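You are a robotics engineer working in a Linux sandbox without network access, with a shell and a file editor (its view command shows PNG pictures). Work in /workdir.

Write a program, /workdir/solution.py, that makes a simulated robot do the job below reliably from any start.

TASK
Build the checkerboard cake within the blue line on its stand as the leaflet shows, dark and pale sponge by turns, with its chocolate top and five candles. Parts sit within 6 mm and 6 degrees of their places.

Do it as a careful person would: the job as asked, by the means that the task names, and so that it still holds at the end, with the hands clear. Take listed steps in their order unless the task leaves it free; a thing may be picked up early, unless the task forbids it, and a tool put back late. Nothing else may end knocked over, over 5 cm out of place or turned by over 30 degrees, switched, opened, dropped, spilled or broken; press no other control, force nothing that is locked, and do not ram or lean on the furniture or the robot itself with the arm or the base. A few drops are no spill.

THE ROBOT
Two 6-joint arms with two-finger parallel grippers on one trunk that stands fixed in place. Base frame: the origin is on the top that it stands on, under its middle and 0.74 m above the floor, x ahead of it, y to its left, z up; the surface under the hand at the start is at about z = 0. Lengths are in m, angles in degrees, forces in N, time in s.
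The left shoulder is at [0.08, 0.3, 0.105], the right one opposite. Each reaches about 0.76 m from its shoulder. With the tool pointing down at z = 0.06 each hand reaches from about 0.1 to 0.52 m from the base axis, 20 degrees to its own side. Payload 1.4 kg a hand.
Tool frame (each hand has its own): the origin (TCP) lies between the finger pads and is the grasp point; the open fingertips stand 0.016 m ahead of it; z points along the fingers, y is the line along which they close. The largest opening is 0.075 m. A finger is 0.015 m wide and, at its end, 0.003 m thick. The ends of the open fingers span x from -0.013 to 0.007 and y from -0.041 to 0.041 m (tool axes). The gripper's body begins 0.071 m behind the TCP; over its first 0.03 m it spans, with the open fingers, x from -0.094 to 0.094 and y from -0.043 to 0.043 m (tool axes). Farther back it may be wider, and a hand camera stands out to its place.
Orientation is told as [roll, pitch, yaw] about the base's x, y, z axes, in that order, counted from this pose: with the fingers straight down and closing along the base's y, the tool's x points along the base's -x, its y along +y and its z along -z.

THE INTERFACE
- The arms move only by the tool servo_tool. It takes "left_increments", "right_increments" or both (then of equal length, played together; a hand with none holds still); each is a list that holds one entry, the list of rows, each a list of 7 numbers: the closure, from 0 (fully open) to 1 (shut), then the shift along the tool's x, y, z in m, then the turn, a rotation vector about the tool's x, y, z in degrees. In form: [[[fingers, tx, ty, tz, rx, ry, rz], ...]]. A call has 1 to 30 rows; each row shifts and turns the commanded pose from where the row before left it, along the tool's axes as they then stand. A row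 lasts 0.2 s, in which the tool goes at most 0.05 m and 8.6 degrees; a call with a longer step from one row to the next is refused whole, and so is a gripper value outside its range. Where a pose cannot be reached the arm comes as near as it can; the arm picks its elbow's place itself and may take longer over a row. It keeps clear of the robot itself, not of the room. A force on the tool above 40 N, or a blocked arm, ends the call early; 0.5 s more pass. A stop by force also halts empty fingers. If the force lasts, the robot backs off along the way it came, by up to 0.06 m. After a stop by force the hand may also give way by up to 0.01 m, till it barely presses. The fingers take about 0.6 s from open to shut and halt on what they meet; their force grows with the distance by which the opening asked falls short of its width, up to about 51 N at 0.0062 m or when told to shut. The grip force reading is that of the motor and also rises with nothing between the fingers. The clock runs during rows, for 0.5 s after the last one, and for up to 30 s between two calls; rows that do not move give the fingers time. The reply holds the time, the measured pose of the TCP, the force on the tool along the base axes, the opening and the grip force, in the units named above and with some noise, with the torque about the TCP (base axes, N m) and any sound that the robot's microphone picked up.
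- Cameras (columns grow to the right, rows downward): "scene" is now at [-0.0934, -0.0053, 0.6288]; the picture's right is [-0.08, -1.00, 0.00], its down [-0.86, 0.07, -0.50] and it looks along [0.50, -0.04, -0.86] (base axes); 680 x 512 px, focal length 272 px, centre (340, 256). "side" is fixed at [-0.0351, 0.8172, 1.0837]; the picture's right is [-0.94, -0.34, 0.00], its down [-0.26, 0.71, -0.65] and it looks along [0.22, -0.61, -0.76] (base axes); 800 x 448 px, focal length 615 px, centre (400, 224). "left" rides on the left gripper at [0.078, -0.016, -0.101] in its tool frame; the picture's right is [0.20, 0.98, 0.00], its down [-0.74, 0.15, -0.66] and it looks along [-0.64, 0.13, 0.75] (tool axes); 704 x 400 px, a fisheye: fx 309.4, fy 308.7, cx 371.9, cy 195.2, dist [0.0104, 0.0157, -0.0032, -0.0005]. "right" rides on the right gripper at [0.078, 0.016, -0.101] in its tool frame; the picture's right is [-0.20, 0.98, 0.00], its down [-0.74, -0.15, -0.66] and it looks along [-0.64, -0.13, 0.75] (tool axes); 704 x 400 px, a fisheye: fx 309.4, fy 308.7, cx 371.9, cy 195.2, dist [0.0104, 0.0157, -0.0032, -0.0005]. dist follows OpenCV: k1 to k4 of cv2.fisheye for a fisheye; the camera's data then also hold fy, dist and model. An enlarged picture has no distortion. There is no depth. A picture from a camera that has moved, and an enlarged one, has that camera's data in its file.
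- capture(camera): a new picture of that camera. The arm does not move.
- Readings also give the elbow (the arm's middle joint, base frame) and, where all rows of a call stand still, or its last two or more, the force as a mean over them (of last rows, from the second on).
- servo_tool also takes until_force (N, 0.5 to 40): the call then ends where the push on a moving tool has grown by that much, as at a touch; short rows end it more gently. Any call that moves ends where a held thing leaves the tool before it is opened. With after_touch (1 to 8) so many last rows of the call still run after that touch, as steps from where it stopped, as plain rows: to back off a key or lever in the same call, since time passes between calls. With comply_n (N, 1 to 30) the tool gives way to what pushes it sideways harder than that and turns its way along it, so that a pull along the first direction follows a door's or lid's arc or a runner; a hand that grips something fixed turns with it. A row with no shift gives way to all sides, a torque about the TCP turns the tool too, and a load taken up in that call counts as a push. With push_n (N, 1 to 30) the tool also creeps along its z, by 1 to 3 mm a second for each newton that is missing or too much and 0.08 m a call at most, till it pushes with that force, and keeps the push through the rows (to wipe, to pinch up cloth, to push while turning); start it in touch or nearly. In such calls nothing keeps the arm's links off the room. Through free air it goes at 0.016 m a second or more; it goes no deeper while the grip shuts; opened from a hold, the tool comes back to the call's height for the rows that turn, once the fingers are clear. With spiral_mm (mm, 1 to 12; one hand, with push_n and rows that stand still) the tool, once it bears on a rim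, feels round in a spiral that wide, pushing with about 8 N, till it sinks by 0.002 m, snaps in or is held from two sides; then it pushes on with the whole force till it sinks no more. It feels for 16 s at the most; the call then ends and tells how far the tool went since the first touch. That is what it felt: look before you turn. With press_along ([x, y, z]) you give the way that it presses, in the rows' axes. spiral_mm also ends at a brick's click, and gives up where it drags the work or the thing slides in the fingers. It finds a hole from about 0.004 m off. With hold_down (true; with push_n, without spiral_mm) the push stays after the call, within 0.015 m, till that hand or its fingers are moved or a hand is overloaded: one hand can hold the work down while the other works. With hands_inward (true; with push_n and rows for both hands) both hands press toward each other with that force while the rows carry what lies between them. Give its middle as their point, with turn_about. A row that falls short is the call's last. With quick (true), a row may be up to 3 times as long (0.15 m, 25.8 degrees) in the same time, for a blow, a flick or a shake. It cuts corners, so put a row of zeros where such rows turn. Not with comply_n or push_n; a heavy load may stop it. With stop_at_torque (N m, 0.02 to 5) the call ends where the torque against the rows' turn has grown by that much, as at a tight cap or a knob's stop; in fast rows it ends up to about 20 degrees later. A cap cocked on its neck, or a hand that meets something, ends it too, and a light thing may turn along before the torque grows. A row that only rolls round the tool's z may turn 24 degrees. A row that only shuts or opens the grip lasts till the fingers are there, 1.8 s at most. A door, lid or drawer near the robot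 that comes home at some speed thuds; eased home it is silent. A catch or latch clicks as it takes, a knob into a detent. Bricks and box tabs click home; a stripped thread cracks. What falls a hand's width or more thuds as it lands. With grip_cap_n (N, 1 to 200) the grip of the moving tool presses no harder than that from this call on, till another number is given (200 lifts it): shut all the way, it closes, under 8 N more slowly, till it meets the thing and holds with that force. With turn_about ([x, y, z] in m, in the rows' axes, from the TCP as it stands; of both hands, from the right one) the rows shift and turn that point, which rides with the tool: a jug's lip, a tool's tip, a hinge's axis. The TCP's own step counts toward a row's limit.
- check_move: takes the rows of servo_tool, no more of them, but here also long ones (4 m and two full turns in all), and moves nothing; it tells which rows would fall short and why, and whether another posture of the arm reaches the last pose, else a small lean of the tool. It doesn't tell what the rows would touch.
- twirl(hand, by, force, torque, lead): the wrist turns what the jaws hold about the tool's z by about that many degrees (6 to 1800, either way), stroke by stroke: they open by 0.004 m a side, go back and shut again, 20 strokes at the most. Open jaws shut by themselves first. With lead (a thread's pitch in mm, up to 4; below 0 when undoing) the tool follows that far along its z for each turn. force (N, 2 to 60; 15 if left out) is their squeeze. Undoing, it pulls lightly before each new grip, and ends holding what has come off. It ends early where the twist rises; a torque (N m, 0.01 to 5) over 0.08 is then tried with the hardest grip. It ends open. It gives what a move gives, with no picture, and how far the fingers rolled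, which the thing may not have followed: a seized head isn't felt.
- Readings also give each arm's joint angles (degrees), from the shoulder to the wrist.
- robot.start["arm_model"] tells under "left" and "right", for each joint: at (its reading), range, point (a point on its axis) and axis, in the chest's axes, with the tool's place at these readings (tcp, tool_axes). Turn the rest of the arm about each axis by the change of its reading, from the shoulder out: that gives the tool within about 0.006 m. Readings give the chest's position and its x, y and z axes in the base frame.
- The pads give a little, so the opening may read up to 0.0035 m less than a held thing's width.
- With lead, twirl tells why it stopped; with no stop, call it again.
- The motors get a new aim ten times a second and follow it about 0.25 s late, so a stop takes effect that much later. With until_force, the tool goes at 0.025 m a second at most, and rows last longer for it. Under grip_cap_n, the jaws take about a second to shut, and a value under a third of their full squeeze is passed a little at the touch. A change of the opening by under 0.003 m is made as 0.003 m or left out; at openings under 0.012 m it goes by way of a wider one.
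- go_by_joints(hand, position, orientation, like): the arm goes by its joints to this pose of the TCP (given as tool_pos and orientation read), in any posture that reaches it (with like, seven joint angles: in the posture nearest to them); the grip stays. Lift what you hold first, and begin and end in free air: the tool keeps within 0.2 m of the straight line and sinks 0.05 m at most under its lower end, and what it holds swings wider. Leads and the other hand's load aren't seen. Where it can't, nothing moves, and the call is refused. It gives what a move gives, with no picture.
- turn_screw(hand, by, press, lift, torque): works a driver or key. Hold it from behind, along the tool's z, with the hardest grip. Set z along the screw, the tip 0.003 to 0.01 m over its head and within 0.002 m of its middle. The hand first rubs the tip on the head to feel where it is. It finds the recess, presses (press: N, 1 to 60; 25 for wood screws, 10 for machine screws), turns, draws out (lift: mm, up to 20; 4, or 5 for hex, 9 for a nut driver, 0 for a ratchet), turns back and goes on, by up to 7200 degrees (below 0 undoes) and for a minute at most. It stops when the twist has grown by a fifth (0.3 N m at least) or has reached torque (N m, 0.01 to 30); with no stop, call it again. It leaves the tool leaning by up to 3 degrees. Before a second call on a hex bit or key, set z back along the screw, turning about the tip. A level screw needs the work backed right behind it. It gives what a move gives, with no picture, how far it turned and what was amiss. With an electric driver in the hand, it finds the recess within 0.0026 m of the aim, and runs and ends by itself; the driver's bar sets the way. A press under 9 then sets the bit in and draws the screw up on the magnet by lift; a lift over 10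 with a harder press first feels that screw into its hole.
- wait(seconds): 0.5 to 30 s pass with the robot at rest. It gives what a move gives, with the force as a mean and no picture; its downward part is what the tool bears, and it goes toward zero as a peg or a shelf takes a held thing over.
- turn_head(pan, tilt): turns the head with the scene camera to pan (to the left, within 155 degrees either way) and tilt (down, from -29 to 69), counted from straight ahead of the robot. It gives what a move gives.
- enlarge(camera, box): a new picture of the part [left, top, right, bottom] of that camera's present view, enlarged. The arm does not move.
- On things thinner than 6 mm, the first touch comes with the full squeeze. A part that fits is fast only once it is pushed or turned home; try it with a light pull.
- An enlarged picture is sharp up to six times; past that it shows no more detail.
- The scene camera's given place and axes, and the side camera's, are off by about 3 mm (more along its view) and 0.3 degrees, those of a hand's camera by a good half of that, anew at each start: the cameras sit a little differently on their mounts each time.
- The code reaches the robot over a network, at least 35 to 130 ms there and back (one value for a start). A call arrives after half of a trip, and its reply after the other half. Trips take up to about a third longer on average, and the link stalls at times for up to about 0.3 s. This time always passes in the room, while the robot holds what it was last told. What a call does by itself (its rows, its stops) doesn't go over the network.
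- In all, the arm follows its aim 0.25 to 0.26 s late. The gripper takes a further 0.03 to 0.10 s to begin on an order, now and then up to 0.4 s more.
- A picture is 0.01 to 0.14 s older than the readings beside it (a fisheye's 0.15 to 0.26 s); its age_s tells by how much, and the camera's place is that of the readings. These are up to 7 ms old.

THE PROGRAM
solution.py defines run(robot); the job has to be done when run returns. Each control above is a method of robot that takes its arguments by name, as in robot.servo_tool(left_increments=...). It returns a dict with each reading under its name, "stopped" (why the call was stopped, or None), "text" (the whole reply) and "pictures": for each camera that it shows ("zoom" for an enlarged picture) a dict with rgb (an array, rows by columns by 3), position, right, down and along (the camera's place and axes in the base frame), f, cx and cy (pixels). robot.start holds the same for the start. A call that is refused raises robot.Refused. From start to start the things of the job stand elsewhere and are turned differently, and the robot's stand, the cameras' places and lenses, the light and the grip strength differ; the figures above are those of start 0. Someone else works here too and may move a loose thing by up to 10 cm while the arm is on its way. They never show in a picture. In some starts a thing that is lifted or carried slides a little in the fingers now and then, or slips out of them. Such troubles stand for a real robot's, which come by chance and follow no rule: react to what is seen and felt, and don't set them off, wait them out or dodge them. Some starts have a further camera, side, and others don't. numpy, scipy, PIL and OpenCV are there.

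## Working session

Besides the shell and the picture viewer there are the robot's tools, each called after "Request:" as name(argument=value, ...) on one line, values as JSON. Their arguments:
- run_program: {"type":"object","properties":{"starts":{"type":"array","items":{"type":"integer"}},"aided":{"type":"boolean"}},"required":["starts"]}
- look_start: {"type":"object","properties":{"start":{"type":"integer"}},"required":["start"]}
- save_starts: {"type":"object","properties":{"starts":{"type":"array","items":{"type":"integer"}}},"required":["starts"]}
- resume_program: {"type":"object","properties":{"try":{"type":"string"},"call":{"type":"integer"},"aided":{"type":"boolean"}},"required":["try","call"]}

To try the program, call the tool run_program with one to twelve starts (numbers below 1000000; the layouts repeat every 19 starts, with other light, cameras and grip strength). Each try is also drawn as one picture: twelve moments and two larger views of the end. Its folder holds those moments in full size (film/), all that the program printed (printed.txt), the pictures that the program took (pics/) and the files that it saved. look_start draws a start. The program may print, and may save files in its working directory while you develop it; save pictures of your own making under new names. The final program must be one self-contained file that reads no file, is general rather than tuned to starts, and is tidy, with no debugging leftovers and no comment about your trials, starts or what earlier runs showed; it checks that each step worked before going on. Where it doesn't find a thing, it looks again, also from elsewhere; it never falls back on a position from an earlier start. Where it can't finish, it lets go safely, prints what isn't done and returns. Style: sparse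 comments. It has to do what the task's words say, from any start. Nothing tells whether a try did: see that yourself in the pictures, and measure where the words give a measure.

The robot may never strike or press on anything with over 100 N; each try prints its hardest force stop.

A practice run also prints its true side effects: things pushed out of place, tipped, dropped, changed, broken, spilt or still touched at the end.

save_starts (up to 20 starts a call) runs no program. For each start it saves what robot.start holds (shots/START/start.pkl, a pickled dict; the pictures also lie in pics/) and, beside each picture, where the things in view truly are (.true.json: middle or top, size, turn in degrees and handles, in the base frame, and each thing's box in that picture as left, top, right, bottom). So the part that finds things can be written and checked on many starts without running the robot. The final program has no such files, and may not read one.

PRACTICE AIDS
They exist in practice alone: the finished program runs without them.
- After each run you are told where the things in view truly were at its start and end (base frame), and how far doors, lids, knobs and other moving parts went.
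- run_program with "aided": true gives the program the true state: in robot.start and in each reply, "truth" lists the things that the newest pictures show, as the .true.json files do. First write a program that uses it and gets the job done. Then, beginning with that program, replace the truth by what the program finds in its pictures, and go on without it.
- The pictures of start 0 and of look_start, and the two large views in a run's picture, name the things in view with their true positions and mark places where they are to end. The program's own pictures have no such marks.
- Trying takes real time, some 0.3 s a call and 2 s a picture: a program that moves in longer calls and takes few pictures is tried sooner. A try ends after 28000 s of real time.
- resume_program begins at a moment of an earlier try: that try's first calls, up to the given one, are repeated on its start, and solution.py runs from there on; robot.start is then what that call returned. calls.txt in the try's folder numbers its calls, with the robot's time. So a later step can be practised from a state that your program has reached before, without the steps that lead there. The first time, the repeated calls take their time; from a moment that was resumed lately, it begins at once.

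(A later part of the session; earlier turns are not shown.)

Request:
run_program(starts=[20,29,31,32,19,21,24,33,34,35,36,39], aided=true)

```text
start 20: the program ran to its end; ended at 1196 s after 682 calls; force stops 0; side effects: none; picture: runs/038_start20/film.png
truly, at the start (base frame, m): cake stand middle [0.417, -0.07, 0.034], turned -90.0 degrees; chocolate sponge round middle [0.312, -0.23, 0.027], turned -90.0 degrees; small vanilla sponge ring middle [0.224, -0.469, 0.027], turned -146.0 degrees; large chocolate sponge ring middle [0.454, 0.29, 0.027], turned -90.0 degrees; vanilla sponge round middle [0.386, -0.212, 0.027], turned -46.0 degrees; small chocolate sponge ring middle [0.169, -0.298, 0.02], turned 84.0 degrees; large vanilla sponge ring middle [0.29, 0.29, 0.027], turned -90.0 degrees; chocolate sponge round middle [0.464, -0.284, 0.027], turned 1.0 degrees; small vanilla sponge ring middle [0.292, 0.13, 0.027], turned -90.0 degrees; large chocolate sponge ring middle [0.452, 0.125, 0.027], turned -90.0 degrees; chocolate cake top middle [0.442, -0.4, 0.026], turned -90.0 degrees; birthday candle middle [0.244, 0.01, 0.054], turned -90.0 degrees; birthday candle middle [0.244, -0.035, 0.054], turned -90.0 degrees; birthday candle middle [0.244, -0.08, 0.054], turned -90.0 degrees; birthday candle middle [0.244, -0.125, 0.054], turned -90.0 degrees; birthday candle middle [0.244, -0.17, 0.054], turned -90.0 degrees
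truly, at the end (base frame, m): cake stand middle [0.417, -0.07, 0.034], turned -90.0 degrees; chocolate sponge round middle [0.42, -0.07, 0.119], turned -43.0 degrees; small vanilla sponge ring middle [0.418, -0.07, 0.067], turned -63.0 degrees; large chocolate sponge ring middle [0.417, -0.07, 0.067], turned -126.0 degrees; vanilla sponge round middle [0.419, -0.069, 0.093], turned -12.0 degrees; small chocolate sponge ring middle [0.419, -0.07, 0.093], turned -120.0 degrees; large vanilla sponge ring middle [0.418, -0.07, 0.093], turned -125.0 degrees; chocolate sponge round middle [0.418, -0.071, 0.067], turned 49.0 degrees; small vanilla sponge ring middle [0.419, -0.07, 0.119], turned -114.0 degrees; large chocolate sponge ring middle [0.418, -0.071, 0.119], turned -103.0 degrees; chocolate cake top middle [0.414, -0.07, 0.144], turned -18.0 degrees; birthday candle middle [0.431, -0.019, 0.172], turned -104.0 degrees; birthday candle middle [0.431, -0.121, 0.172], turned -106.0 degrees; birthday candle middle [0.468, -0.07, 0.172], turned -105.0 degrees; birthday candle middle [0.371, -0.038, 0.172], turned -84.0 degrees; birthday candle middle [0.37, -0.101, 0.172], turned -72.0 degrees
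4 the dark small ring is not where it was
8 the right hand cannot reach its goal
9 the cake is not where it was
finished 3.5

start 29: the program ran to its end; ended at 1145 s after 640 calls; force stops 0; side effects: none; picture: runs/038_start29/film.png
truly, at the start (base frame, m): cake stand middle [0.417, -0.07, 0.034], turned -90.0 degrees; chocolate sponge round middle [0.312, -0.23, 0.027], turned -90.0 degrees; small vanilla sponge ring middle [0.277, -0.455, 0.027], turned -90.0 degrees; large chocolate sponge ring middle [0.454, 0.29, 0.027], turned -90.0 degrees; vanilla sponge round middle [0.382, -0.23, 0.027], turned 1.0 degrees; small chocolate sponge ring middle [0.201, -0.332, 0.025], turned 89.0 degrees; large vanilla sponge ring middle [0.29, 0.29, 0.027], turned -90.0 degrees; chocolate sponge round middle [0.479, -0.252, 0.027], turned -166.0 degrees; small vanilla sponge ring middle [0.292, 0.13, 0.027], turned -90.0 degrees; large chocolate sponge ring middle [0.452, 0.125, 0.027], turned -90.0 degrees; chocolate cake top middle [0.442, -0.4, 0.026], turned -90.0 degrees; birthday candle middle [0.244, 0.01, 0.054], turned -90.0 degrees; birthday candle middle [0.244, -0.035, 0.054], turned -90.0 degrees; birthday candle middle [0.244, -0.08, 0.054], turned -90.0 degrees; birthday candle middle [0.244, -0.125, 0.054], turned -90.0 degrees; birthday candle middle [0.244, -0.17, 0.054], turned -90.0 degrees
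truly, at the end (base frame, m): cake stand middle [0.417, -0.07, 0.034], turned -90.0 degrees; chocolate sponge round middle [0.419, -0.073, 0.067], turned -54.0 degrees; small vanilla sponge ring middle [0.419, -0.073, 0.067], turned -18.0 degrees; large chocolate sponge ring middle [0.418, -0.072, 0.067], turned -138.0 degrees; vanilla sponge round middle [0.418, -0.069, 0.093], turned 38.0 degrees; small chocolate sponge ring middle [0.419, -0.07, 0.093], turned 171.0 degrees; large vanilla sponge ring middle [0.419, -0.071, 0.093], turned -121.0 degrees; chocolate sponge round middle [0.417, -0.072, 0.119], turned -119.0 degrees; small vanilla sponge ring middle [0.418, -0.071, 0.119], turned -124.0 degrees; large chocolate sponge ring middle [0.417, -0.071, 0.119], turned -102.0 degrees; chocolate cake top middle [0.418, -0.071, 0.144], turned -17.0 degrees; birthday candle middle [0.434, -0.02, 0.172], turned -106.0 degrees; birthday candle middle [0.375, -0.103, 0.172], turned -97.0 degrees; birthday candle middle [0.472, -0.07, 0.172], turned -95.0 degrees; birthday candle middle [0.435, -0.122, 0.172], turned -86.0 degrees; birthday candle middle [0.374, -0.04, 0.172], turned -73.0 degrees
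3 the pale large ring is not where it was
finished 0.3

start 31: the program ran to its end; ended at 1106 s after 624 calls; force stops 0; side effects: none; picture: runs/038_start31/film.png
truly, at the start (base frame, m): cake stand middle [0.417, -0.07, 0.034], turned -90.0 degrees; chocolate sponge round middle [0.312, -0.23, 0.027], turned -90.0 degrees; small vanilla sponge ring middle [0.191, -0.464, 0.023], turned 146.0 degrees; large chocolate sponge ring middle [0.454, 0.29, 0.027], turned -90.0 degrees; vanilla sponge round middle [0.414, -0.208, 0.027], turned 101.0 degrees; small chocolate sponge ring middle [0.206, -0.309, 0.026], turned 88.0 degrees; large vanilla sponge ring middle [0.29, 0.29, 0.027], turned -90.0 degrees; chocolate sponge round middle [0.487, -0.277, 0.027], turned -2.0 degrees; small vanilla sponge ring middle [0.292, 0.13, 0.027], turned -90.0 degrees; large chocolate sponge ring middle [0.452, 0.125, 0.027], turned -90.0 degrees; chocolate cake top middle [0.442, -0.4, 0.026], turned -90.0 degrees; birthday candle middle [0.244, 0.01, 0.054], turned -90.0 degrees; birthday candle middle [0.244, -0.035, 0.054], turned -90.0 degrees; birthday candle middle [0.244, -0.08, 0.054], turned -90.0 degrees; birthday candle middle [0.244, -0.125, 0.054], turned -90.0 degrees; birthday candle middle [0.244, -0.17, 0.054], turned -90.0 degrees
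truly, at the end (base frame, m): cake stand middle [0.417, -0.07, 0.034], turned -90.0 degrees; chocolate sponge round middle [0.418, -0.071, 0.119], turned -54.0 degrees; small vanilla sponge ring middle [0.416, -0.072, 0.067], turned -106.0 degrees; large chocolate sponge ring middle [0.417, -0.071, 0.067], turned -137.0 degrees; vanilla sponge round middle [0.418, -0.071, 0.093], turned 90.0 degrees; small chocolate sponge ring middle [0.418, -0.07, 0.093], turned 29.0 degrees; large vanilla sponge ring middle [0.417, -0.07, 0.093], turned -125.0 degrees; chocolate sponge round middle [0.416, -0.071, 0.067], turned 46.0 degrees; small vanilla sponge ring middle [0.418, -0.071, 0.119], turned -114.0 degrees; large chocolate sponge ring middle [0.417, -0.071, 0.119], turned -125.0 degrees; chocolate cake top middle [0.417, -0.071, 0.144], turned -19.0 degrees; birthday candle middle [0.434, -0.02, 0.172], turned -106.0 degrees; birthday candle middle [0.374, -0.039, 0.172], turned -95.0 degrees; birthday candle middle [0.471, -0.072, 0.172], turned -93.0 degrees; birthday candle middle [0.373, -0.102, 0.172], turned -85.0 degrees; birthday candle middle [0.433, -0.123, 0.172], turned -84.0 degrees
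4 the right arm was stopped: out of reach
4 the right arm was stopped: out of reach
finished 1.4

start 32: the program ran to its end; ended at 1305 s after 742 calls; force stops 0; side effects: none; picture: runs/038_start32/film.png
truly, at the start (base frame, m): cake stand middle [0.412, -0.056, 0.034], turned -90.0 degrees; chocolate sponge round middle [0.308, -0.217, 0.027], turned -90.0 degrees; small vanilla sponge ring middle [0.275, -0.442, 0.027], turned -90.0 degrees; large chocolate sponge ring middle [0.447, 0.304, 0.027], turned -90.0 degrees; vanilla sponge round middle [0.393, -0.216, 0.027], turned -90.0 degrees; small chocolate sponge ring middle [0.183, -0.316, 0.022], turned -55.0 degrees; large vanilla sponge ring middle [0.283, 0.303, 0.027], turned -90.0 degrees; chocolate sponge round middle [0.467, -0.214, 0.027], turned 28.0 degrees; small vanilla sponge ring middle [0.286, 0.143, 0.027], turned -90.0 degrees; large chocolate sponge ring middle [0.446, 0.139, 0.027], turned -90.0 degrees; chocolate cake top middle [0.439, -0.386, 0.026], turned -90.0 degrees; birthday candle middle [0.239, 0.023, 0.054], turned -90.0 degrees; birthday candle middle [0.239, -0.022, 0.054], turned -90.0 degrees; birthday candle middle [0.239, -0.067, 0.054], turned -90.0 degrees; birthday candle middle [0.24, -0.112, 0.054], turned -90.0 degrees; birthday candle middle [0.24, -0.157, 0.054], turned -90.0 degrees
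truly, at the end (base frame, m): cake stand middle [0.412, -0.056, 0.034], turned -90.0 degrees; chocolate sponge round middle [0.412, -0.058, 0.119], turned -52.0 degrees; small vanilla sponge ring middle [0.414, -0.054, 0.067], turned -20.0 degrees; large chocolate sponge ring middle [0.413, -0.055, 0.067], turned -126.0 degrees; vanilla sponge round middle [0.415, -0.058, 0.093], turned -53.0 degrees; small chocolate sponge ring middle [0.414, -0.058, 0.093], turned 25.0 degrees; large vanilla sponge ring middle [0.414, -0.057, 0.093], turned -113.0 degrees; chocolate sponge round middle [0.415, -0.054, 0.067], turned 64.0 degrees; small vanilla sponge ring middle [0.412, -0.058, 0.119], turned -113.0 degrees; large chocolate sponge ring middle [0.412, -0.056, 0.119], turned -102.0 degrees; chocolate cake top middle [0.412, -0.059, 0.144], turned -18.0 degrees; birthday candle middle [0.466, -0.059, 0.172], turned -132.0 degrees; birthday candle middle [0.368, -0.091, 0.172], turned -108.0 degrees; birthday candle middle [0.367, -0.027, 0.172], turned -95.0 degrees; birthday candle middle [0.428, -0.008, 0.172], turned -92.0 degrees; birthday candle middle [0.429, -0.11, 0.172], turned -83.0 degrees
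4 the fingers are not around the dark small ring
4 the dark small ring has slid in the fingers
finished 2.5

start 19: the program ran to its end; ended at 1532 s after 869 calls; force stops 0; side effects: sponge core1 broken; picture: runs/038_start19/film.png
truly, at the start (base frame, m): cake stand middle [0.417, -0.07, 0.034], turned -90.0 degrees; chocolate sponge round middle [0.312, -0.23, 0.027], turned -90.0 degrees; small vanilla sponge ring middle [0.241, -0.476, 0.027], turned 3.0 degrees; large chocolate sponge ring middle [0.454, 0.29, 0.027], turned -90.0 degrees; vanilla sponge round middle [0.397, -0.253, 0.027], turned 139.0 degrees; small chocolate sponge ring middle [0.22, -0.331, 0.027], turned 63.0 degrees; large vanilla sponge ring middle [0.29, 0.29, 0.027], turned -90.0 degrees; chocolate sponge round middle [0.479, -0.214, 0.027], turned 159.0 degrees; small vanilla sponge ring middle [0.292, 0.13, 0.027], turned -90.0 degrees; large chocolate sponge ring middle [0.452, 0.125, 0.027], turned -90.0 degrees; chocolate cake top middle [0.442, -0.4, 0.026], turned -90.0 degrees; birthday candle middle [0.244, 0.01, 0.054], turned -90.0 degrees; birthday candle middle [0.244, -0.035, 0.054], turned -90.0 degrees; birthday candle middle [0.244, -0.08, 0.054], turned -90.0 degrees; birthday candle middle [0.244, -0.125, 0.054], turned -90.0 degrees; birthday candle middle [0.244, -0.17, 0.054], turned -90.0 degrees
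truly, at the end (base frame, m): cake stand middle [0.417, -0.07, 0.034], turned -90.0 degrees; chocolate sponge round middle [0.417, -0.072, 0.119], turned -54.0 degrees; small vanilla sponge ring middle [0.417, -0.07, 0.067], turned 90.0 degrees; large chocolate sponge ring middle [0.417, -0.07, 0.067], turned -126.0 degrees; vanilla sponge round middle [0.418, -0.071, 0.093], turned -171.0 degrees; small chocolate sponge ring middle [0.418, -0.071, 0.093], turned 136.0 degrees; large vanilla sponge ring middle [0.418, -0.07, 0.093], turned -126.0 degrees; chocolate sponge round middle [0.417, -0.069, 0.067], turned -165.0 degrees; small vanilla sponge ring middle [0.417, -0.072, 0.119], turned -113.0 degrees; large chocolate sponge ring middle [0.417, -0.071, 0.119], turned -101.0 degrees; chocolate cake top middle [0.416, -0.07, 0.144], turned -19.0 degrees; birthday candle middle [0.47, -0.071, 0.172], turned -106.0 degrees; birthday candle middle [0.434, -0.019, 0.172], turned -107.0 degrees; birthday candle middle [0.373, -0.037, 0.172], turned -83.0 degrees; birthday candle middle [0.372, -0.101, 0.172], turned -94.0 degrees; birthday candle middle [0.432, -0.121, 0.172], turned -84.0 degrees
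5 the pale round is not where it was
13 the candle cannot be lined up
13 the candle cannot be lined up
finished 1.5

start 21: the program ran to its end; ended at 1003 s after 586 calls; force stops 0; side effects: none; picture: runs/038_start21/film.png
truly, at the start (base frame, m): cake stand middle [0.416, -0.23, 0.034], turned -90.0 degrees; chocolate sponge round middle [0.31, -0.389, 0.027], turned -90.0 degrees; small vanilla sponge ring middle [0.214, -0.625, 0.027], turned -96.0 degrees; large chocolate sponge ring middle [0.454, 0.13, 0.027], turned -90.0 degrees; vanilla sponge round middle [0.395, -0.389, 0.027], turned -90.0 degrees; small chocolate sponge ring middle [0.221, -0.487, 0.027], turned -84.0 degrees; large vanilla sponge ring middle [0.29, 0.131, 0.027], turned -90.0 degrees; chocolate sponge round middle [0.48, -0.39, 0.027], turned -90.0 degrees; small vanilla sponge ring middle [0.291, -0.029, 0.027], turned -90.0 degrees; large chocolate sponge ring middle [0.451, -0.035, 0.027], turned -90.0 degrees; chocolate cake top middle [0.44, -0.56, 0.026], turned -90.0 degrees; birthday candle middle [0.243, -0.149, 0.054], turned -90.0 degrees; birthday candle middle [0.243, -0.194, 0.054], turned -90.0 degrees; birthday candle middle [0.243, -0.239, 0.054], turned -90.0 degrees; birthday candle middle [0.243, -0.284, 0.054], turned -90.0 degrees; birthday candle middle [0.243, -0.329, 0.054], turned -90.0 degrees
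truly, at the end (base frame, m): cake stand middle [0.416, -0.23, 0.034], turned -90.0 degrees; chocolate sponge round middle [0.415, -0.229, 0.119], turned -43.0 degrees; small vanilla sponge ring middle [0.415, -0.23, 0.119], turned -11.0 degrees; large chocolate sponge ring middle [0.415, -0.229, 0.119], turned -114.0 degrees; vanilla sponge round middle [0.414, -0.23, 0.093], turned -45.0 degrees; small chocolate sponge ring middle [0.415, -0.229, 0.093], turned -23.0 degrees; large vanilla sponge ring middle [0.416, -0.229, 0.093], turned -153.0 degrees; chocolate sponge round middle [0.416, -0.23, 0.067], turned -43.0 degrees; small vanilla sponge ring middle [0.417, -0.23, 0.067], turned -127.0 degrees; large chocolate sponge ring middle [0.417, -0.23, 0.067], turned -117.0 degrees; chocolate cake top middle [0.416, -0.231, 0.144], turned -18.0 degrees; birthday candle middle [0.469, -0.231, 0.172], turned -97.0 degrees; birthday candle middle [0.432, -0.18, 0.172], turned -85.0 degrees; birthday candle middle [0.432, -0.283, 0.172], turned -73.0 degrees; birthday candle middle [0.372, -0.2, 0.172], turned -49.0 degrees; birthday candle middle [0.372, -0.263, 0.172], turned -38.0 degrees
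finished 1.7

start 24: the program ran to its end; ended at 1091 s after 636 calls; force stops 0; side effects: none; picture: runs/038_start24/film.png
truly, at the start (base frame, m): cake stand middle [0.417, -0.27, 0.034], turned -90.0 degrees; chocolate sponge round middle [0.312, -0.43, 0.027], turned -90.0 degrees; small vanilla sponge ring middle [0.254, -0.676, 0.027], turned -161.0 degrees; large chocolate sponge ring middle [0.454, 0.09, 0.027], turned -90.0 degrees; vanilla sponge round middle [0.397, -0.43, 0.027], turned -90.0 degrees; small chocolate sponge ring middle [0.164, -0.53, 0.013], turned 160.0 degrees; large vanilla sponge ring middle [0.29, 0.09, 0.027], turned -90.0 degrees; chocolate sponge round middle [0.482, -0.43, 0.027], turned -90.0 degrees; small vanilla sponge ring middle [0.292, -0.07, 0.027], turned -90.0 degrees; large chocolate sponge ring middle [0.452, -0.075, 0.027], turned -90.0 degrees; chocolate cake top middle [0.442, -0.6, 0.026], turned -90.0 degrees; birthday candle middle [0.244, -0.19, 0.054], turned -90.0 degrees; birthday candle middle [0.244, -0.235, 0.054], turned -90.0 degrees; birthday candle middle [0.244, -0.28, 0.054], turned -90.0 degrees; birthday candle middle [0.244, -0.325, 0.054], turned -90.0 degrees; birthday candle middle [0.244, -0.37, 0.054], turned -90.0 degrees
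truly, at the end (base frame, m): cake stand middle [0.417, -0.27, 0.034], turned -90.0 degrees; chocolate sponge round middle [0.419, -0.272, 0.067], turned -42.0 degrees; small vanilla sponge ring middle [0.42, -0.271, 0.067], turned -102.0 degrees; large chocolate sponge ring middle [0.417, -0.27, 0.119], turned -115.0 degrees; vanilla sponge round middle [0.418, -0.271, 0.093], turned -43.0 degrees; small chocolate sponge ring middle [0.418, -0.271, 0.093], turned -139.0 degrees; large vanilla sponge ring middle [0.418, -0.271, 0.093], turned -141.0 degrees; chocolate sponge round middle [0.417, -0.272, 0.119], turned -57.0 degrees; small vanilla sponge ring middle [0.418, -0.271, 0.119], turned -138.0 degrees; large chocolate sponge ring middle [0.419, -0.271, 0.067], turned -116.0 degrees; chocolate cake top middle [0.418, -0.269, 0.144], turned -18.0 degrees; birthday candle middle [0.471, -0.269, 0.172], turned -73.0 degrees; birthday candle middle [0.435, -0.321, 0.172], turned -71.0 degrees; birthday candle middle [0.374, -0.238, 0.172], turned -48.0 degrees; birthday candle middle [0.374, -0.301, 0.172], turned -48.0 degrees; birthday candle middle [0.434, -0.218, 0.172], turned -27.0 degrees
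9 the dark top has not stayed in its place
finished 0.9

start 33: the program ran to its end; ended at 1036 s after 612 calls; force stops 0; side effects: none; picture: runs/038_start33/film.png
truly, at the start (base frame, m): cake stand middle [0.417, -0.22, 0.034], turned -90.0 degrees; chocolate sponge round middle [0.312, -0.38, 0.027], turned -90.0 degrees; small vanilla sponge ring middle [0.148, -0.456, 0.013], turned 19.0 degrees; large chocolate sponge ring middle [0.454, 0.14, 0.027], turned -90.0 degrees; vanilla sponge round middle [0.395, -0.42, 0.027], turned 42.0 degrees; small chocolate sponge ring middle [0.186, -0.61, 0.022], turned 110.0 degrees; large vanilla sponge ring middle [0.29, 0.14, 0.027], turned -90.0 degrees; chocolate sponge round middle [0.48, -0.404, 0.027], turned -111.0 degrees; small vanilla sponge ring middle [0.292, -0.02, 0.027], turned -90.0 degrees; large chocolate sponge ring middle [0.452, -0.025, 0.027], turned -90.0 degrees; chocolate cake top middle [0.442, -0.55, 0.026], turned -90.0 degrees; birthday candle middle [0.244, -0.14, 0.054], turned -90.0 degrees; birthday candle middle [0.244, -0.185, 0.054], turned -90.0 degrees; birthday candle middle [0.244, -0.23, 0.054], turned -90.0 degrees; birthday candle middle [0.244, -0.275, 0.054], turned -90.0 degrees; birthday candle middle [0.244, -0.32, 0.054], turned -90.0 degrees
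truly, at the end (base frame, m): cake stand middle [0.417, -0.22, 0.034], turned -90.0 degrees; chocolate sponge round middle [0.417, -0.221, 0.119], turned -57.0 degrees; large chocolate sponge ring middle [0.417, -0.22, 0.119], turned -113.0 degrees; vanilla sponge round middle [0.414, -0.222, 0.093], turned 90.0 degrees; small chocolate sponge ring middle [0.416, -0.222, 0.093], turned -152.0 degrees; large vanilla sponge ring middle [0.417, -0.222, 0.093], turned -130.0 degrees; chocolate sponge round middle [0.417, -0.222, 0.067], turned -63.0 degrees; small vanilla sponge ring middle [0.417, -0.222, 0.067], turned -126.0 degrees; large chocolate sponge ring middle [0.417, -0.221, 0.067], turned -117.0 degrees; chocolate cake top middle [0.418, -0.222, 0.144], turned -18.0 degrees; birthday candle middle [0.472, -0.222, 0.172], turned -96.0 degrees; birthday candle middle [0.435, -0.172, 0.172], turned -84.0 degrees; birthday candle middle [0.435, -0.274, 0.172], turned -72.0 degrees; birthday candle middle [0.374, -0.254, 0.172], turned -48.0 degrees; birthday candle middle [0.375, -0.191, 0.172], turned -39.0 degrees; folded red t-shirt middle [0.229, 0.655, 0.031], turned -89.0 degrees
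9 the dark top has not stayed in its place
finished 2.4

start 34: the program ran to its end; ended at 905 s after 541 calls; force stops 0; side effects: none; picture: runs/038_start34/film.png
truly, at the start (base frame, m): cake stand middle [0.417, -0.27, 0.034], turned -90.0 degrees; chocolate sponge round middle [0.312, -0.43, 0.027], turned -90.0 degrees; small vanilla sponge ring middle [0.247, -0.65, 0.027], turned -180.0 degrees; large chocolate sponge ring middle [0.454, 0.09, 0.027], turned -90.0 degrees; vanilla sponge round middle [0.397, -0.43, 0.027], turned -90.0 degrees; small chocolate sponge ring middle [0.15, -0.486, 0.013], turned 105.0 degrees; large vanilla sponge ring middle [0.29, 0.09, 0.027], turned -90.0 degrees; chocolate sponge round middle [0.481, -0.452, 0.027], turned -139.0 degrees; small vanilla sponge ring middle [0.292, -0.07, 0.027], turned -90.0 degrees; large chocolate sponge ring middle [0.452, -0.075, 0.027], turned -90.0 degrees; chocolate cake top middle [0.442, -0.6, 0.026], turned -90.0 degrees; birthday candle middle [0.244, -0.19, 0.054], turned -90.0 degrees; birthday candle middle [0.244, -0.235, 0.054], turned -90.0 degrees; birthday candle middle [0.244, -0.28, 0.054], turned -90.0 degrees; birthday candle middle [0.244, -0.325, 0.054], turned -90.0 degrees; birthday candle middle [0.244, -0.37, 0.054], turned -90.0 degrees
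truly, at the end (base frame, m): cake stand middle [0.417, -0.27, 0.034], turned -90.0 degrees; chocolate sponge round middle [0.418, -0.27, 0.119], turned -42.0 degrees; small vanilla sponge ring middle [0.418, -0.27, 0.067], turned -123.0 degrees; large chocolate sponge ring middle [0.418, -0.269, 0.119], turned -126.0 degrees; vanilla sponge round middle [0.416, -0.271, 0.093], turned -42.0 degrees; small chocolate sponge ring middle [0.417, -0.271, 0.093], turned 167.0 degrees; large vanilla sponge ring middle [0.417, -0.271, 0.093], turned -141.0 degrees; chocolate sponge round middle [0.419, -0.27, 0.067], turned -91.0 degrees; small vanilla sponge ring middle [0.418, -0.271, 0.119], turned -138.0 degrees; large chocolate sponge ring middle [0.418, -0.27, 0.067], turned -117.0 degrees; chocolate cake top middle [0.417, -0.27, 0.144], turned -18.0 degrees; birthday candle middle [0.47, -0.27, 0.172], turned -85.0 degrees; birthday candle middle [0.433, -0.322, 0.172], turned -72.0 degrees; birthday candle middle [0.373, -0.302, 0.172], turned -60.0 degrees; birthday candle middle [0.373, -0.239, 0.172], turned -49.0 degrees; birthday candle middle [0.434, -0.219, 0.172], turned -26.0 degrees
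finished 1.1

start 35: the program ran to its end; ended at 1049 s after 634 calls; force stops 0; side effects: none; picture: runs/038_start35/film.png
truly, at the start (base frame, m): cake stand middle [0.417, -0.27, 0.034], turned -90.0 degrees; chocolate sponge round middle [0.312, -0.43, 0.027], turned -90.0 degrees; small vanilla sponge ring middle [0.244, -0.671, 0.027], turned -39.0 degrees; large chocolate sponge ring middle [0.454, 0.09, 0.027], turned -90.0 degrees; vanilla sponge round middle [0.378, -0.415, 0.027], turned -72.0 degrees; small chocolate sponge ring middle [0.151, -0.487, 0.013], turned 115.0 degrees; large vanilla sponge ring middle [0.29, 0.09, 0.027], turned -90.0 degrees; chocolate sponge round middle [0.472, -0.446, 0.027], turned -142.0 degrees; small vanilla sponge ring middle [0.292, -0.07, 0.027], turned -90.0 degrees; large chocolate sponge ring middle [0.452, -0.075, 0.027], turned -90.0 degrees; chocolate cake top middle [0.442, -0.6, 0.026], turned -90.0 degrees; birthday candle middle [0.244, -0.19, 0.054], turned -90.0 degrees; birthday candle middle [0.244, -0.235, 0.054], turned -90.0 degrees; birthday candle middle [0.244, -0.28, 0.054], turned -90.0 degrees; birthday candle middle [0.244, -0.325, 0.054], turned -90.0 degrees; birthday candle middle [0.244, -0.37, 0.054], turned -90.0 degrees
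truly, at the end (base frame, m): cake stand middle [0.417, -0.27, 0.034], turned -90.0 degrees; chocolate sponge round middle [0.416, -0.27, 0.119], turned -41.0 degrees; small vanilla sponge ring middle [0.416, -0.271, 0.119], turned 22.0 degrees; large chocolate sponge ring middle [0.416, -0.27, 0.119], turned -114.0 degrees; vanilla sponge round middle [0.419, -0.269, 0.093], turned -39.0 degrees; small chocolate sponge ring middle [0.419, -0.27, 0.093], turned -158.0 degrees; large vanilla sponge ring middle [0.418, -0.271, 0.093], turned -139.0 degrees; chocolate sponge round middle [0.418, -0.271, 0.067], turned -94.0 degrees; small vanilla sponge ring middle [0.418, -0.27, 0.067], turned -138.0 degrees; large chocolate sponge ring middle [0.418, -0.272, 0.067], turned -117.0 degrees; chocolate cake top middle [0.418, -0.271, 0.144], turned -18.0 degrees; birthday candle middle [0.472, -0.27, 0.172], turned -97.0 degrees; birthday candle middle [0.374, -0.239, 0.172], turned -74.0 degrees; birthday candle middle [0.435, -0.322, 0.172], turned -60.0 degrees; birthday candle middle [0.374, -0.303, 0.172], turned -50.0 degrees; birthday candle middle [0.434, -0.219, 0.172], turned -28.0 degrees
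1 the pale small ring is not where it was
9 the dark top has not stayed in its place
finished 0.5

start 36: the program ran to its end; ended at 1039 s after 598 calls; force stops 0; side effects: none; picture: runs/038_start36/film.png
truly, at the start (base frame, m): cake stand middle [0.417, -0.27, 0.034], turned -90.0 degrees; chocolate sponge round middle [0.312, -0.43, 0.027], turned -90.0 degrees; small vanilla sponge ring middle [0.146, -0.483, 0.013], turned -25.0 degrees; large chocolate sponge ring middle [0.454, 0.09, 0.027], turned -90.0 degrees; vanilla sponge round middle [0.394, -0.413, 0.027], turned -113.0 degrees; small chocolate sponge ring middle [0.173, -0.635, 0.021], turned -131.0 degrees; large vanilla sponge ring middle [0.29, 0.09, 0.027], turned -90.0 degrees; chocolate sponge round middle [0.482, -0.43, 0.027], turned -90.0 degrees; small vanilla sponge ring middle [0.292, -0.07, 0.027], turned -90.0 degrees; large chocolate sponge ring middle [0.452, -0.075, 0.027], turned -90.0 degrees; chocolate cake top middle [0.442, -0.6, 0.026], turned -90.0 degrees; birthday candle middle [0.244, -0.19, 0.054], turned -90.0 degrees; birthday candle middle [0.244, -0.235, 0.054], turned -90.0 degrees; birthday candle middle [0.244, -0.28, 0.054], turned -90.0 degrees; birthday candle middle [0.244, -0.325, 0.054], turned -90.0 degrees; birthday candle middle [0.244, -0.37, 0.054], turned -90.0 degrees
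truly, at the end (base frame, m): cake stand middle [0.417, -0.27, 0.034], turned -90.0 degrees; chocolate sponge round middle [0.419, -0.271, 0.067], turned -31.0 degrees; small vanilla sponge ring middle [0.418, -0.27, 0.119], turned 47.0 degrees; large chocolate sponge ring middle [0.417, -0.27, 0.119], turned -126.0 degrees; vanilla sponge round middle [0.42, -0.27, 0.093], turned -54.0 degrees; small chocolate sponge ring middle [0.419, -0.27, 0.093], turned -46.0 degrees; large vanilla sponge ring middle [0.418, -0.271, 0.093], turned -142.0 degrees; chocolate sponge round middle [0.419, -0.271, 0.119], turned -27.0 degrees; small vanilla sponge ring middle [0.418, -0.271, 0.067], turned -125.0 degrees; large chocolate sponge ring middle [0.417, -0.27, 0.067], turned -107.0 degrees; chocolate cake top middle [0.419, -0.272, 0.144], turned -19.0 degrees; birthday candle middle [0.473, -0.273, 0.172], turned -85.0 degrees; birthday candle middle [0.376, -0.24, 0.172], turned -60.0 degrees; birthday candle middle [0.375, -0.303, 0.172], turned -49.0 degrees; birthday candle middle [0.435, -0.324, 0.172], turned -36.0 degrees; birthday candle middle [0.436, -0.221, 0.172], turned -13.0 degrees
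2 the dark round is not where it was
9 the dark top has not stayed in its place
finished 2.3

start 39: the program ran to its end; ended at 447 s after 239 calls; force stops 0; side effects: sponge small1 broken; sponge small1 is still touched; picture: runs/038_start39/film.png
truly, at the start (base frame, m): cake stand middle [0.417, -0.07, 0.034], turned -90.0 degrees; chocolate sponge round middle [0.312, -0.23, 0.027], turned -90.0 degrees; small vanilla sponge ring middle [0.224, -0.469, 0.027], turned -146.0 degrees; large chocolate sponge ring middle [0.454, 0.29, 0.027], turned -90.0 degrees; vanilla sponge round middle [0.386, -0.212, 0.027], turned -46.0 degrees; small chocolate sponge ring middle [0.169, -0.298, 0.02], turned 84.0 degrees; large vanilla sponge ring middle [0.29, 0.29, 0.027], turned -90.0 degrees; chocolate sponge round middle [0.464, -0.284, 0.027], turned 1.0 degrees; small vanilla sponge ring middle [0.292, 0.13, 0.027], turned -90.0 degrees; large chocolate sponge ring middle [0.452, 0.125, 0.027], turned -90.0 degrees; chocolate cake top middle [0.442, -0.4, 0.026], turned -90.0 degrees; birthday candle middle [0.244, 0.01, 0.054], turned -90.0 degrees; birthday candle middle [0.244, -0.035, 0.054], turned -90.0 degrees; birthday candle middle [0.244, -0.08, 0.054], turned -90.0 degrees; birthday candle middle [0.244, -0.125, 0.054], turned -90.0 degrees; birthday candle middle [0.244, -0.17, 0.054], turned -90.0 degrees
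truly, at the end (base frame, m): cake stand middle [0.417, -0.07, 0.034], turned -90.0 degrees; chocolate sponge round middle [0.312, -0.23, 0.027], turned -90.0 degrees; small vanilla sponge ring middle [0.417, -0.07, 0.067], turned -63.0 degrees; large chocolate sponge ring middle [0.417, -0.07, 0.067], turned -124.0 degrees; vanilla sponge round middle [0.386, -0.212, 0.027], turned -46.0 degrees; small chocolate sponge ring middle [0.166, -0.307, 0.012], turned 93.0 degrees; large vanilla sponge ring middle [0.417, -0.07, 0.093], turned -124.0 degrees; chocolate sponge round middle [0.417, -0.071, 0.067], turned 48.0 degrees; small vanilla sponge ring middle [0.292, 0.13, 0.027], turned -90.0 degrees; large chocolate sponge ring middle [0.452, 0.125, 0.027], turned -90.0 degrees; chocolate cake top middle [0.442, -0.4, 0.026], turned -90.0 degrees; birthday candle middle [0.244, 0.01, 0.054], turned -90.0 degrees; birthday candle middle [0.244, -0.035, 0.054], turned -90.0 degrees; birthday candle middle [0.244, -0.08, 0.054], turned -90.0 degrees; birthday candle middle [0.244, -0.125, 0.054], turned -90.0 degrees; birthday candle middle [0.244, -0.17, 0.054], turned -90.0 degrees
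4 the fingers are not around the dark small ring
4 the fingers are not around the dark small ring
4 the fingers are not around the dark small ring
gave up
```

```bash
cd /workdir; cat dev/n.sh dev/brief.sh dev/m.py; grep -n -E "PLAN|TROUBLE" runs/038_start39/notes.txt | cut -c1-150
```

```text
#!/bin/bash
# n.sh RUN FROMCALL TOCALL [regex] [width]
sed -E 's/ +/ /g; s/\[ /[/g; s/ \]/]/g; s/np.float64//g' /workdir/runs/$1*/notes.txt | awk -v a=$2 -v b=$3 '{n=substr($1,2)+0} n>=a && n<=b' | grep -E "${4:-.}" | grep -v " off " | cut -c1-${5:-190}
#!/bin/bash
# brief.sh RUN : one line per part
for d in /workdir/runs/$1*; do echo "== $d"; sed -E 's/ +/ /g; s/\[ /[/g; s/ \]/]/g' $d/notes.txt | awk '/ error /{n++; next} / down /{ if(n) printf " E%d", n; n=0; $1=$2=$3=""; printf "%s", substr($0,3); next} / seat /{ $1=$2=""; sub(/\] \[[^]]*\] \| /,"] "); sub(/miss.*/,""); printf "%s", $0; next} /slid\?/{printf " slid?"; next} /PLAN/{ if(n) printf " E%d",n; n=0; sub(/PLAN /,""); sub(/ lean.*/,""); printf "\n%s", $0} /TROUBLE|CRASH/{ if(n) printf " E%d",n; n=0; printf "\n  %s", substr($0,1,110)} END{print ""}' | cut -c1-${2:-260}; done
from lib import *
# m.py RUN cols width k... : k counts the pictures as the notes do
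def pic(run,k):
    return pics(run)[k-1]
if __name__=='__main__':
    mont([pic(sys.argv[1],int(k)) for k in sys.argv[4:]],int(sys.argv[2]),'/workdir/pics/a.png',int(sys.argv[3]) or None)
37:c19 p11 [74s cpu 11] PLAN dark large ring left 2.31 lean 24.0 None
52:c31 p17 [118s cpu 16] PLAN dark large ring left 1.05 lean 24.0 None
101:c71 p32 [290s cpu 18] PLAN pale small ring right 1.01 lean 12.0 None
115:c84 p38 [336s cpu 22] PLAN pale small ring right 0.1 lean 16.0 None
149:c111 p48 [446s cpu 24] PLAN dark round right 0.46 lean 20.0 None
184:c137 p59 [533s cpu 26] PLAN pale large ring left 1.48 lean 24.0 None
214:c167 p69 [646s cpu 32] PLAN dark small ring right 8.8 lean 16.0 [ 0.3 -0.4  0. ]
229:c184 p74 TROUBLE the fingers are not around the dark small ring
257:c196 p79 [761s cpu 41] PLAN dark small ring right 8.05 lean 4.0 [ 0.3 -0.4  0. ]
271:c211 p84 TROUBLE the fingers are not around the dark small ring
299:c223 p89 [853s cpu 50] PLAN dark small ring right 9.04 lean 4.0 [ 0.3 -0.4  0. ]
314:c239 p94 TROUBLE the fingers are not around the dark small ring
```

```bash
cd /workdir; sed -n '214,229p;257,271p' runs/038_start39/notes.txt | sed -E 's/ +/ /g; s/\[ /[/g; s/ \]/]/g' | cut -c1-220; cd dev; python3 m.py 038_start39 3 620 71 72 73 74 82 84
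```

```text
c167 p69 [646s cpu 32] PLAN dark small ring right 8.8 lean 16.0 [0.3 -0.4 0.]
c171 p70 stand 0.84 250.93 [423.2 -73. 54.6] | true [417. -70. 34.] t0 miss [6.4 -3. 0.6]
c172 p71 locate dark small ring 0.94 141.0 [0.7 -0.2 2.4] [-8. -0.1] [0.1 0.1 0.3] | true [169. -298. 20.] t9 miss [3.6 -4.2 5.1]
c173 p71 off [-1.2 1.2 0.3] [0.3 -0.8 0.3 0.1 -0.1 -0.3] [0.1 0.2 -0. -0. 0.1 -0.1]
c174 p72 locate dark small ring 0.93 137.0 [0.1 -0.3 -0.3] [-7.6 -0.2] [0.1 0.1 0.2] | true [169. -298. 20.] t9 miss [3.8 -4.5 4.9]
c175 p72 off [-0.5 1.8 5.1] [0. -0.2 -0.8 1.6 0.4 -0.2] [0.3 -0.2 0.2 0. 0. -0.3]
c176 p72 off [-0.6 2. 3.7] [0.2 -0.4 -0.5 1.1 0.4 -0.1] [0.3 -0.4 -0.3 1. 0.3 -0.4]
c177 p72 off [-0.7 1.7 2.9] [-0.1 -0.3 -0.3 0.9 0.6 0.1] [0.4 -0.6 -0.6 1.6 0.5 -0.5]
c178 p72 off [-0.3 2.1 1.8] [0.3 0.1 -0.3 0.6 0.4 -0.2] [0.3 -0.8 -0.8 2.2 0.9 -0.5]
c179 p73 locate dark small ring 0.75 103.46 [3.2 -0.9 -5.] [-4.9 -3.3] [0.1 0.1 0.3] | true [170. -298. 19.] t7 miss [6.6 -6.1 1.]
c180 p73 off [-4.2 4.3 6.] [-0.1 -0.5 -0.4 2.3 0.8 -0.1] [0.5 -0.8 -0.9 2.6 1.1 -0.6]
c181 p73 off [-3.8 3.9 4.1] [0.1 -0.2 -0.2 1.7 0.7 -0.1] [0.4 -1. -1.2 3.9 1.6 -0.6]
c182 p73 off [-3.8 3.7 3.4] [0. 0. -0.2 1.6 0.7 0.2] [0.5 -1.2 -1.3 4.5 2.1 -0.7]
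c183 p73 off [-5.7 0.7 -4.1] [0.1 0.6 0.9 -0.3 -0.7 -0.2] [0.5 -1.2 -1.4 4.5 2.5 -0.6]
c184 p74 locate dark small ring 0.76 100.49 [-7.3 -7.6 -10.9] [8.6 -3.4] [0.1 0.1 0.3] | true [164. -303. 12.] t9 miss [8.4 -8.8 -3.1]
c184 p74 TROUBLE the fingers are not around the dark small ring
c196 p79 [761s cpu 41] PLAN dark small ring right 8.05 lean 4.0 [0.3 -0.4 0.]
c199 p80 stand 0.86 255.92 [423.1 -72.9 54.7] | true [417. -70. 34.] t0 miss [6.3 -3. 0.7]
c200 p81 locate dark small ring 0.8 144.46 [1.6 -0.9 2.7] [4. 0.6] [0.1 0.1 0.3] | true [165. -307. 12.] t3 miss [4.9 -4.8 3.7]
c201 p81 off [9.7 -8.2 -10.1] [0.1 0.8 1. -4.4 -1.9 0.1] [0.5 -0.8 -0.8 4.3 2.1 -0.7]
c202 p81 off [3.3 -3. -5.2] [-0. 0.4 0.6 -1.9 -0.7 -0.1] [0.6 -0.4 -0.2 1.7 1. -0.6]
c203 p81 off [2. -1.1 -1.6] [0.2 0. 0.2 -0.8 -0.4 -0.2] [0.6 -0.1 0.2 0.5 0.5 -0.7]
c204 p82 locate dark small ring 0.68 107.33 [-1. 0.3 -0.7] [4.2 -0.4] [0.1 0.1 0.3] | true [165. -307. 12.] t3 miss [3.9 -4.7 3.]
c205 p82 off [0.2 0.3 1.7] [-0. -0.1 -0.3 0.5 0.2 0.1] [0.7 -0.1 0.3 0. 0.3 -0.8]
c206 p83 locate dark small ring 0.72 99.0 [2.3 -1.7 -2.7] [3. -1.7] [0.1 0.1 0.2] | true [164. -307. 12.] t4 miss [7. -6.6 0.3]
c207 p83 off [-1.3 1.8 3.6] [0.2 -0.2 -0.6 1.3 0.3 -0.1] [0.7 -0.2 0.2 0.2 0.4 -0.8]
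c208 p83 off [-0.9 1.6 3.] [0.1 -0.2 -0.4 1.1 0.3 -0.2] [0.8 -0.3 -0.2 1. 0.5 -0.8]
c209 p83 off [-1.1 1. 2.5] [-0.1 -0.1 -0.4 1. 0.3 -0.] [0.8 -0.4 -0.4 1.7 0.7 -1.]
c210 p83 off [-1.2 1. 2.1] [0.1 -0.3 -0.2 0.8 0.1 -0.1] [0.8 -0.4 -0.7 2.3 0.9 -1.]
c211 p84 locate dark small ring 0.68 86.0 [0.7 -4.5 -3.5] [3.1 -5.4] [0.2 0.2 0.3] | true [164. -308. 13.] t9 miss [7.7 -11. -4.2]
c211 p84 TROUBLE the fingers are not around the dark small ring
```

View /workdir/pics/a.png

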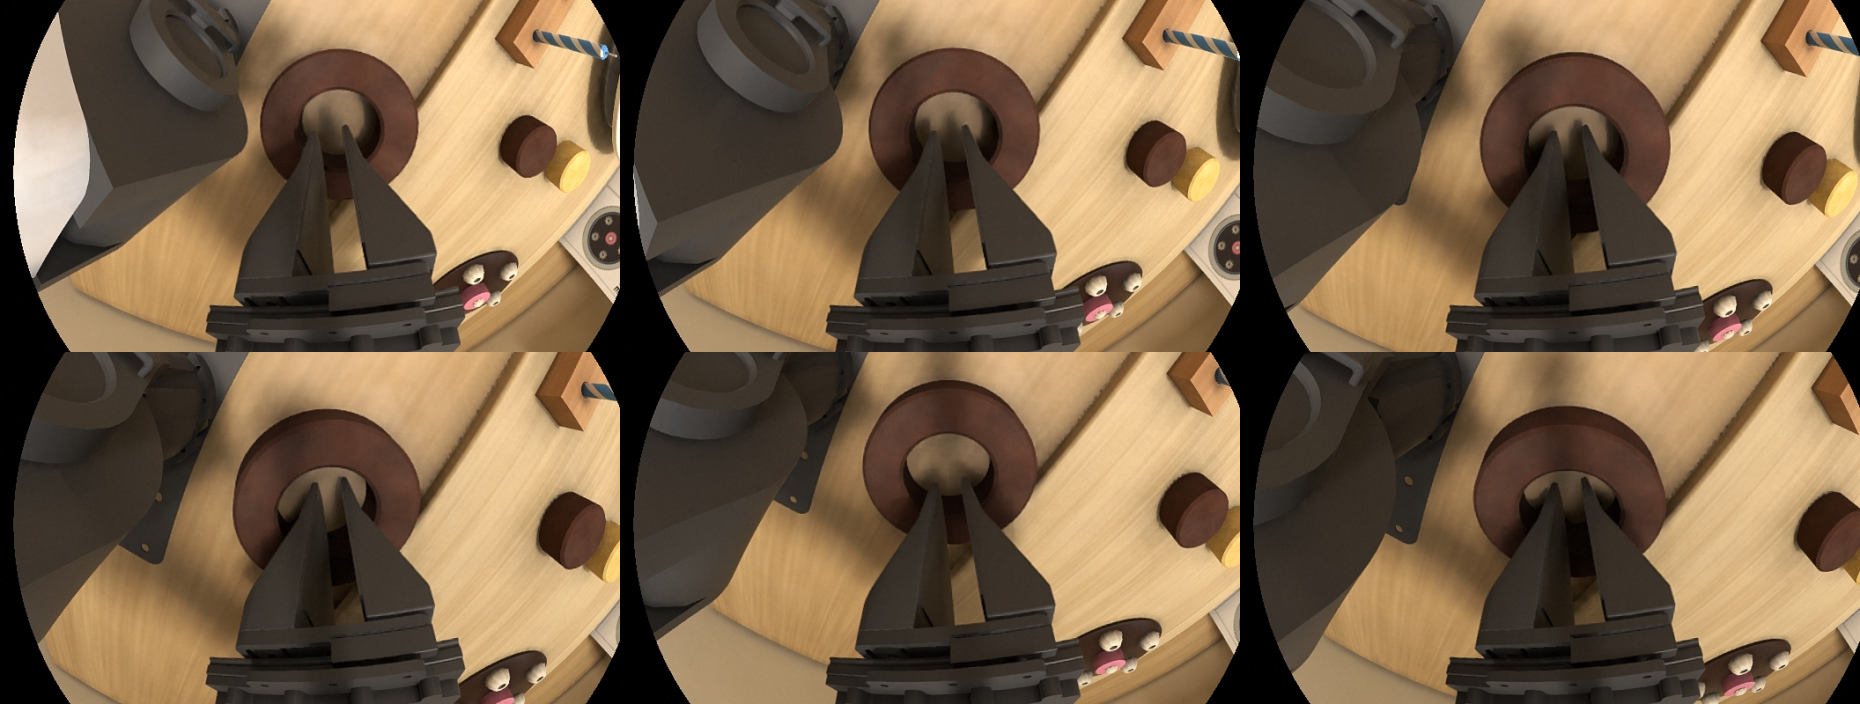

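```bash
cd /workdir; dev/brief.sh 038_start19 230; grep -n "gripped" runs/038_start19/notes.txt | head -12
```

```text
== /workdir/runs/038_start19
  seat 0.0 0.0 [0. -0. -0.] 0.0 [0.] | true [452. 125. 27.] t0 
c19 p11 [68s cpu 11] dark large ring left 2.25
c31 p17 [115s cpu 15] dark large ring left 1.09 E2 [-1.2 -0.5 1.8] 0.17 -1.0 | true rel [-1. 0. 0.] t0  seat 0.96 162.0 [-1.1 0.5 0.5] 0.55 [100.] | true [416. -70. 67.] t0 
c57 p27 [231s cpu 17] pale small ring right 1.02
c70 p33 [280s cpu 20] pale small ring right 0.0 slid? E3 [-0.1 0.1 -0.9] 0.35 16.0 | true rel [0. 1. 15.] t0 [0.3 -0.2 0.3] 0.43 1.0 | true rel [0. 0. 1.] t1  seat 0.92 123.0 [0.2 -0.1 0.3] 0.51 [100. 100.] | true [417. -70. 67.] 
c101 p44 [412s cpu 23] dark round right 0.06 E7 [-0.7 0.5 1.1] 0.27 16.39 | true rel [-1. 1. 17.] t0  seat 0.83 48.82 [-0. -0.1 1.3] 1.31 [100. 100. 100.] | true [417. -69. 67.] t0 
c144 p59 [562s cpu 25] pale large ring left 1.6 slid? E2 [0.6 -0.1 1.8] 0.41 -1.0 | true rel [0. 0. 0.] t0  seat 0.92 113.31 [0. 0.1 0.5] 0.6 [100.] | true [417. -70. 93.] t0 
c175 p69 [668s cpu 27] dark small ring right 0.17 slid? E3 [0.6 -1. 2.6] 0.45 16.0 | true rel [1. -1. 19.] t0 [-2. -1.1 1.] 0.35 1.0 | true rel [0. 0. 0.] t0  seat 0.71 67.74 [-0.2 -0.1 1.7] 1.55 [100. 100.] | true [418. -70. 93.]
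c206 p80 [783s cpu 28] pale round right 0.16
  c210 p82 TROUBLE the pale round is not where it was  seat 0.0 0.0 [0. 0. 0.] 0.0 [100. 100. 10.6] | true [367. -299. 27.] t0 
c221 p87 [814s cpu 33] pale round right 0.16 E6 [0.1 -0.6 0.5] 0.16 16.33 | true rel [0. 0. 18.] t0  seat 0.73 41.0 [0. 0. -1.4] 1.81 [100. 100. 100.] | true [418. -71. 93.] t0 
c265 p101 [965s cpu 36] dark large ring left 1.94 slid? slid? E3 [-2.9 -0.6 2.5] 1.45 -1.0 | true rel [-2. -1. 2.] t1 E2 [-0.6 -1. 1.2] 0.41 -1.0 | true rel [-1. -1. -0.] t0  seat 0.85 106.86 [-1.4 -1.1 0.7] 0.3 [100.] | true [416
c310 p116 [1132s cpu 39] pale small ring right 0.15 E4 [0.2 -0.3 0.1] 0.26 16.0 | true rel [1. 0. 16.] t0 [0.2 -0.9 -0.2] 0.48 1.0 | true rel [0. -1. 0.] t0  seat 0.96 79.79 [0.2 -0.5 -0.2] 0.75 [100. 100.] | true [417. -72. 119.]
c346 p128 [1259s cpu 41] dark round right 0.43 E5 [0.3 -0.7 1.] 0.76 18.17 | true rel [1. -1. 19.] t1  seat 0.83 47.46 [-0.1 -0. 1.3] 1.97 [100. 100. 100.] | true [417. -72. 119.] t0 
c387 p141 [1405s cpu 44] dark top right 1.11 E5 [-0.1 -1.1 3.] 0.45 -3.0 | true rel [-1. 0. 0.5] t0  seat 0.88 161.46 [-2.1 -0.3 -0.4] 0.5 [] | true [416. -70. 144.] t0 
c425 p155 [1556s cpu 48] candle right 2.63 E7 [0. -0.5 -1.9] 0.82 10.0 | true rel [0.9 0. 5.8] [0.4 0. -0.7] 1.0 3.0 | true rel [0.9 0. 0.8]  seat 0.7 78.54 [0. -0. 0.8] 0.62 [] | true [470. -71. 172.] t0 
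c491 p183 [1806s cpu 54] candle right 2.49 E8 [0.1 0.5 -0.1] 0.49 10.0 | true rel [1.3 0.5 7.8] [0.3 -0.3 -0.4] 0.54 3.0 | true rel [1.3 -0.5 0.8]  seat 0.77 87.84 [0.1 -0.2 0.6] 0.56 [] | true [434. -19. 172.] t0 
c557 p213 [2026s cpu 59] candle right 1.37 E4 [-0.5 0.1 -0.7] 0.25 10.0 | true rel [0.3 0.5 6.8] [0. -0.2 1.8] 0.4 3.0 | true rel [0.3 0.5 1.8]  seat 0.59 73.07 [-0. -0. 0.6] 0.45 [] | true [432. -122. 172.] t0 
c600 p235 [2168s cpu 64] candle right 0.76 E8
  c662 p260 TROUBLE the candle cannot be lined up
c675 p265 [2400s cpu 71] candle right 0.77 E8
  c739 p290 TROUBLE the candle cannot be lined up
c752 p295 [2614s cpu 78] candle right 0.78 slid? E8 [-0.3 0.2 -1.3] 0.17 10.0 | true rel [0.8 1.2 6.8] [-0. 0.5 0.2] 0.24 3.0 | true rel [0.2 0.4 0.8]  seat 0.63 73.74 [-0.1 0.2 0.7] 1.62 [] | true [373. -37. 172.] t0 
c820 p327 [2807s cpu 85] candle right 0.87 E4 [-0.3 -0.7 0.9] 0.19 10.0 | true rel [1.3 0. 7.8] [-0.7 -0.2 0.3] 0.34 3.0 | true rel [1.3 0. 0.8]  seat 0.67 79.76 [-0.1 0.1 0.3] 0.27 [] | true [372. -101. 172.] t0 
58:c41 p21   gripped 18.8 6.4
99:c80 p37   gripped 30.4 0.0
142:c112 p48   gripped 41.4 2.2
207:c157 p63   gripped 18.8 7.7
236:c186 p73   gripped 30.6 0.1
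309:c233 p91   gripped 34.4 6.8
370:c279 p105   gripped 19.2 7.0
421:c322 p120   gripped 31.2 0.0
471:c358 p132   gripped 40.8 2.8
526:c398 p145   gripped 33.2 1.9
575:c442 p161   gripped 6.8 30.1
660:c505 p189   gripped 7.2 7.7
```

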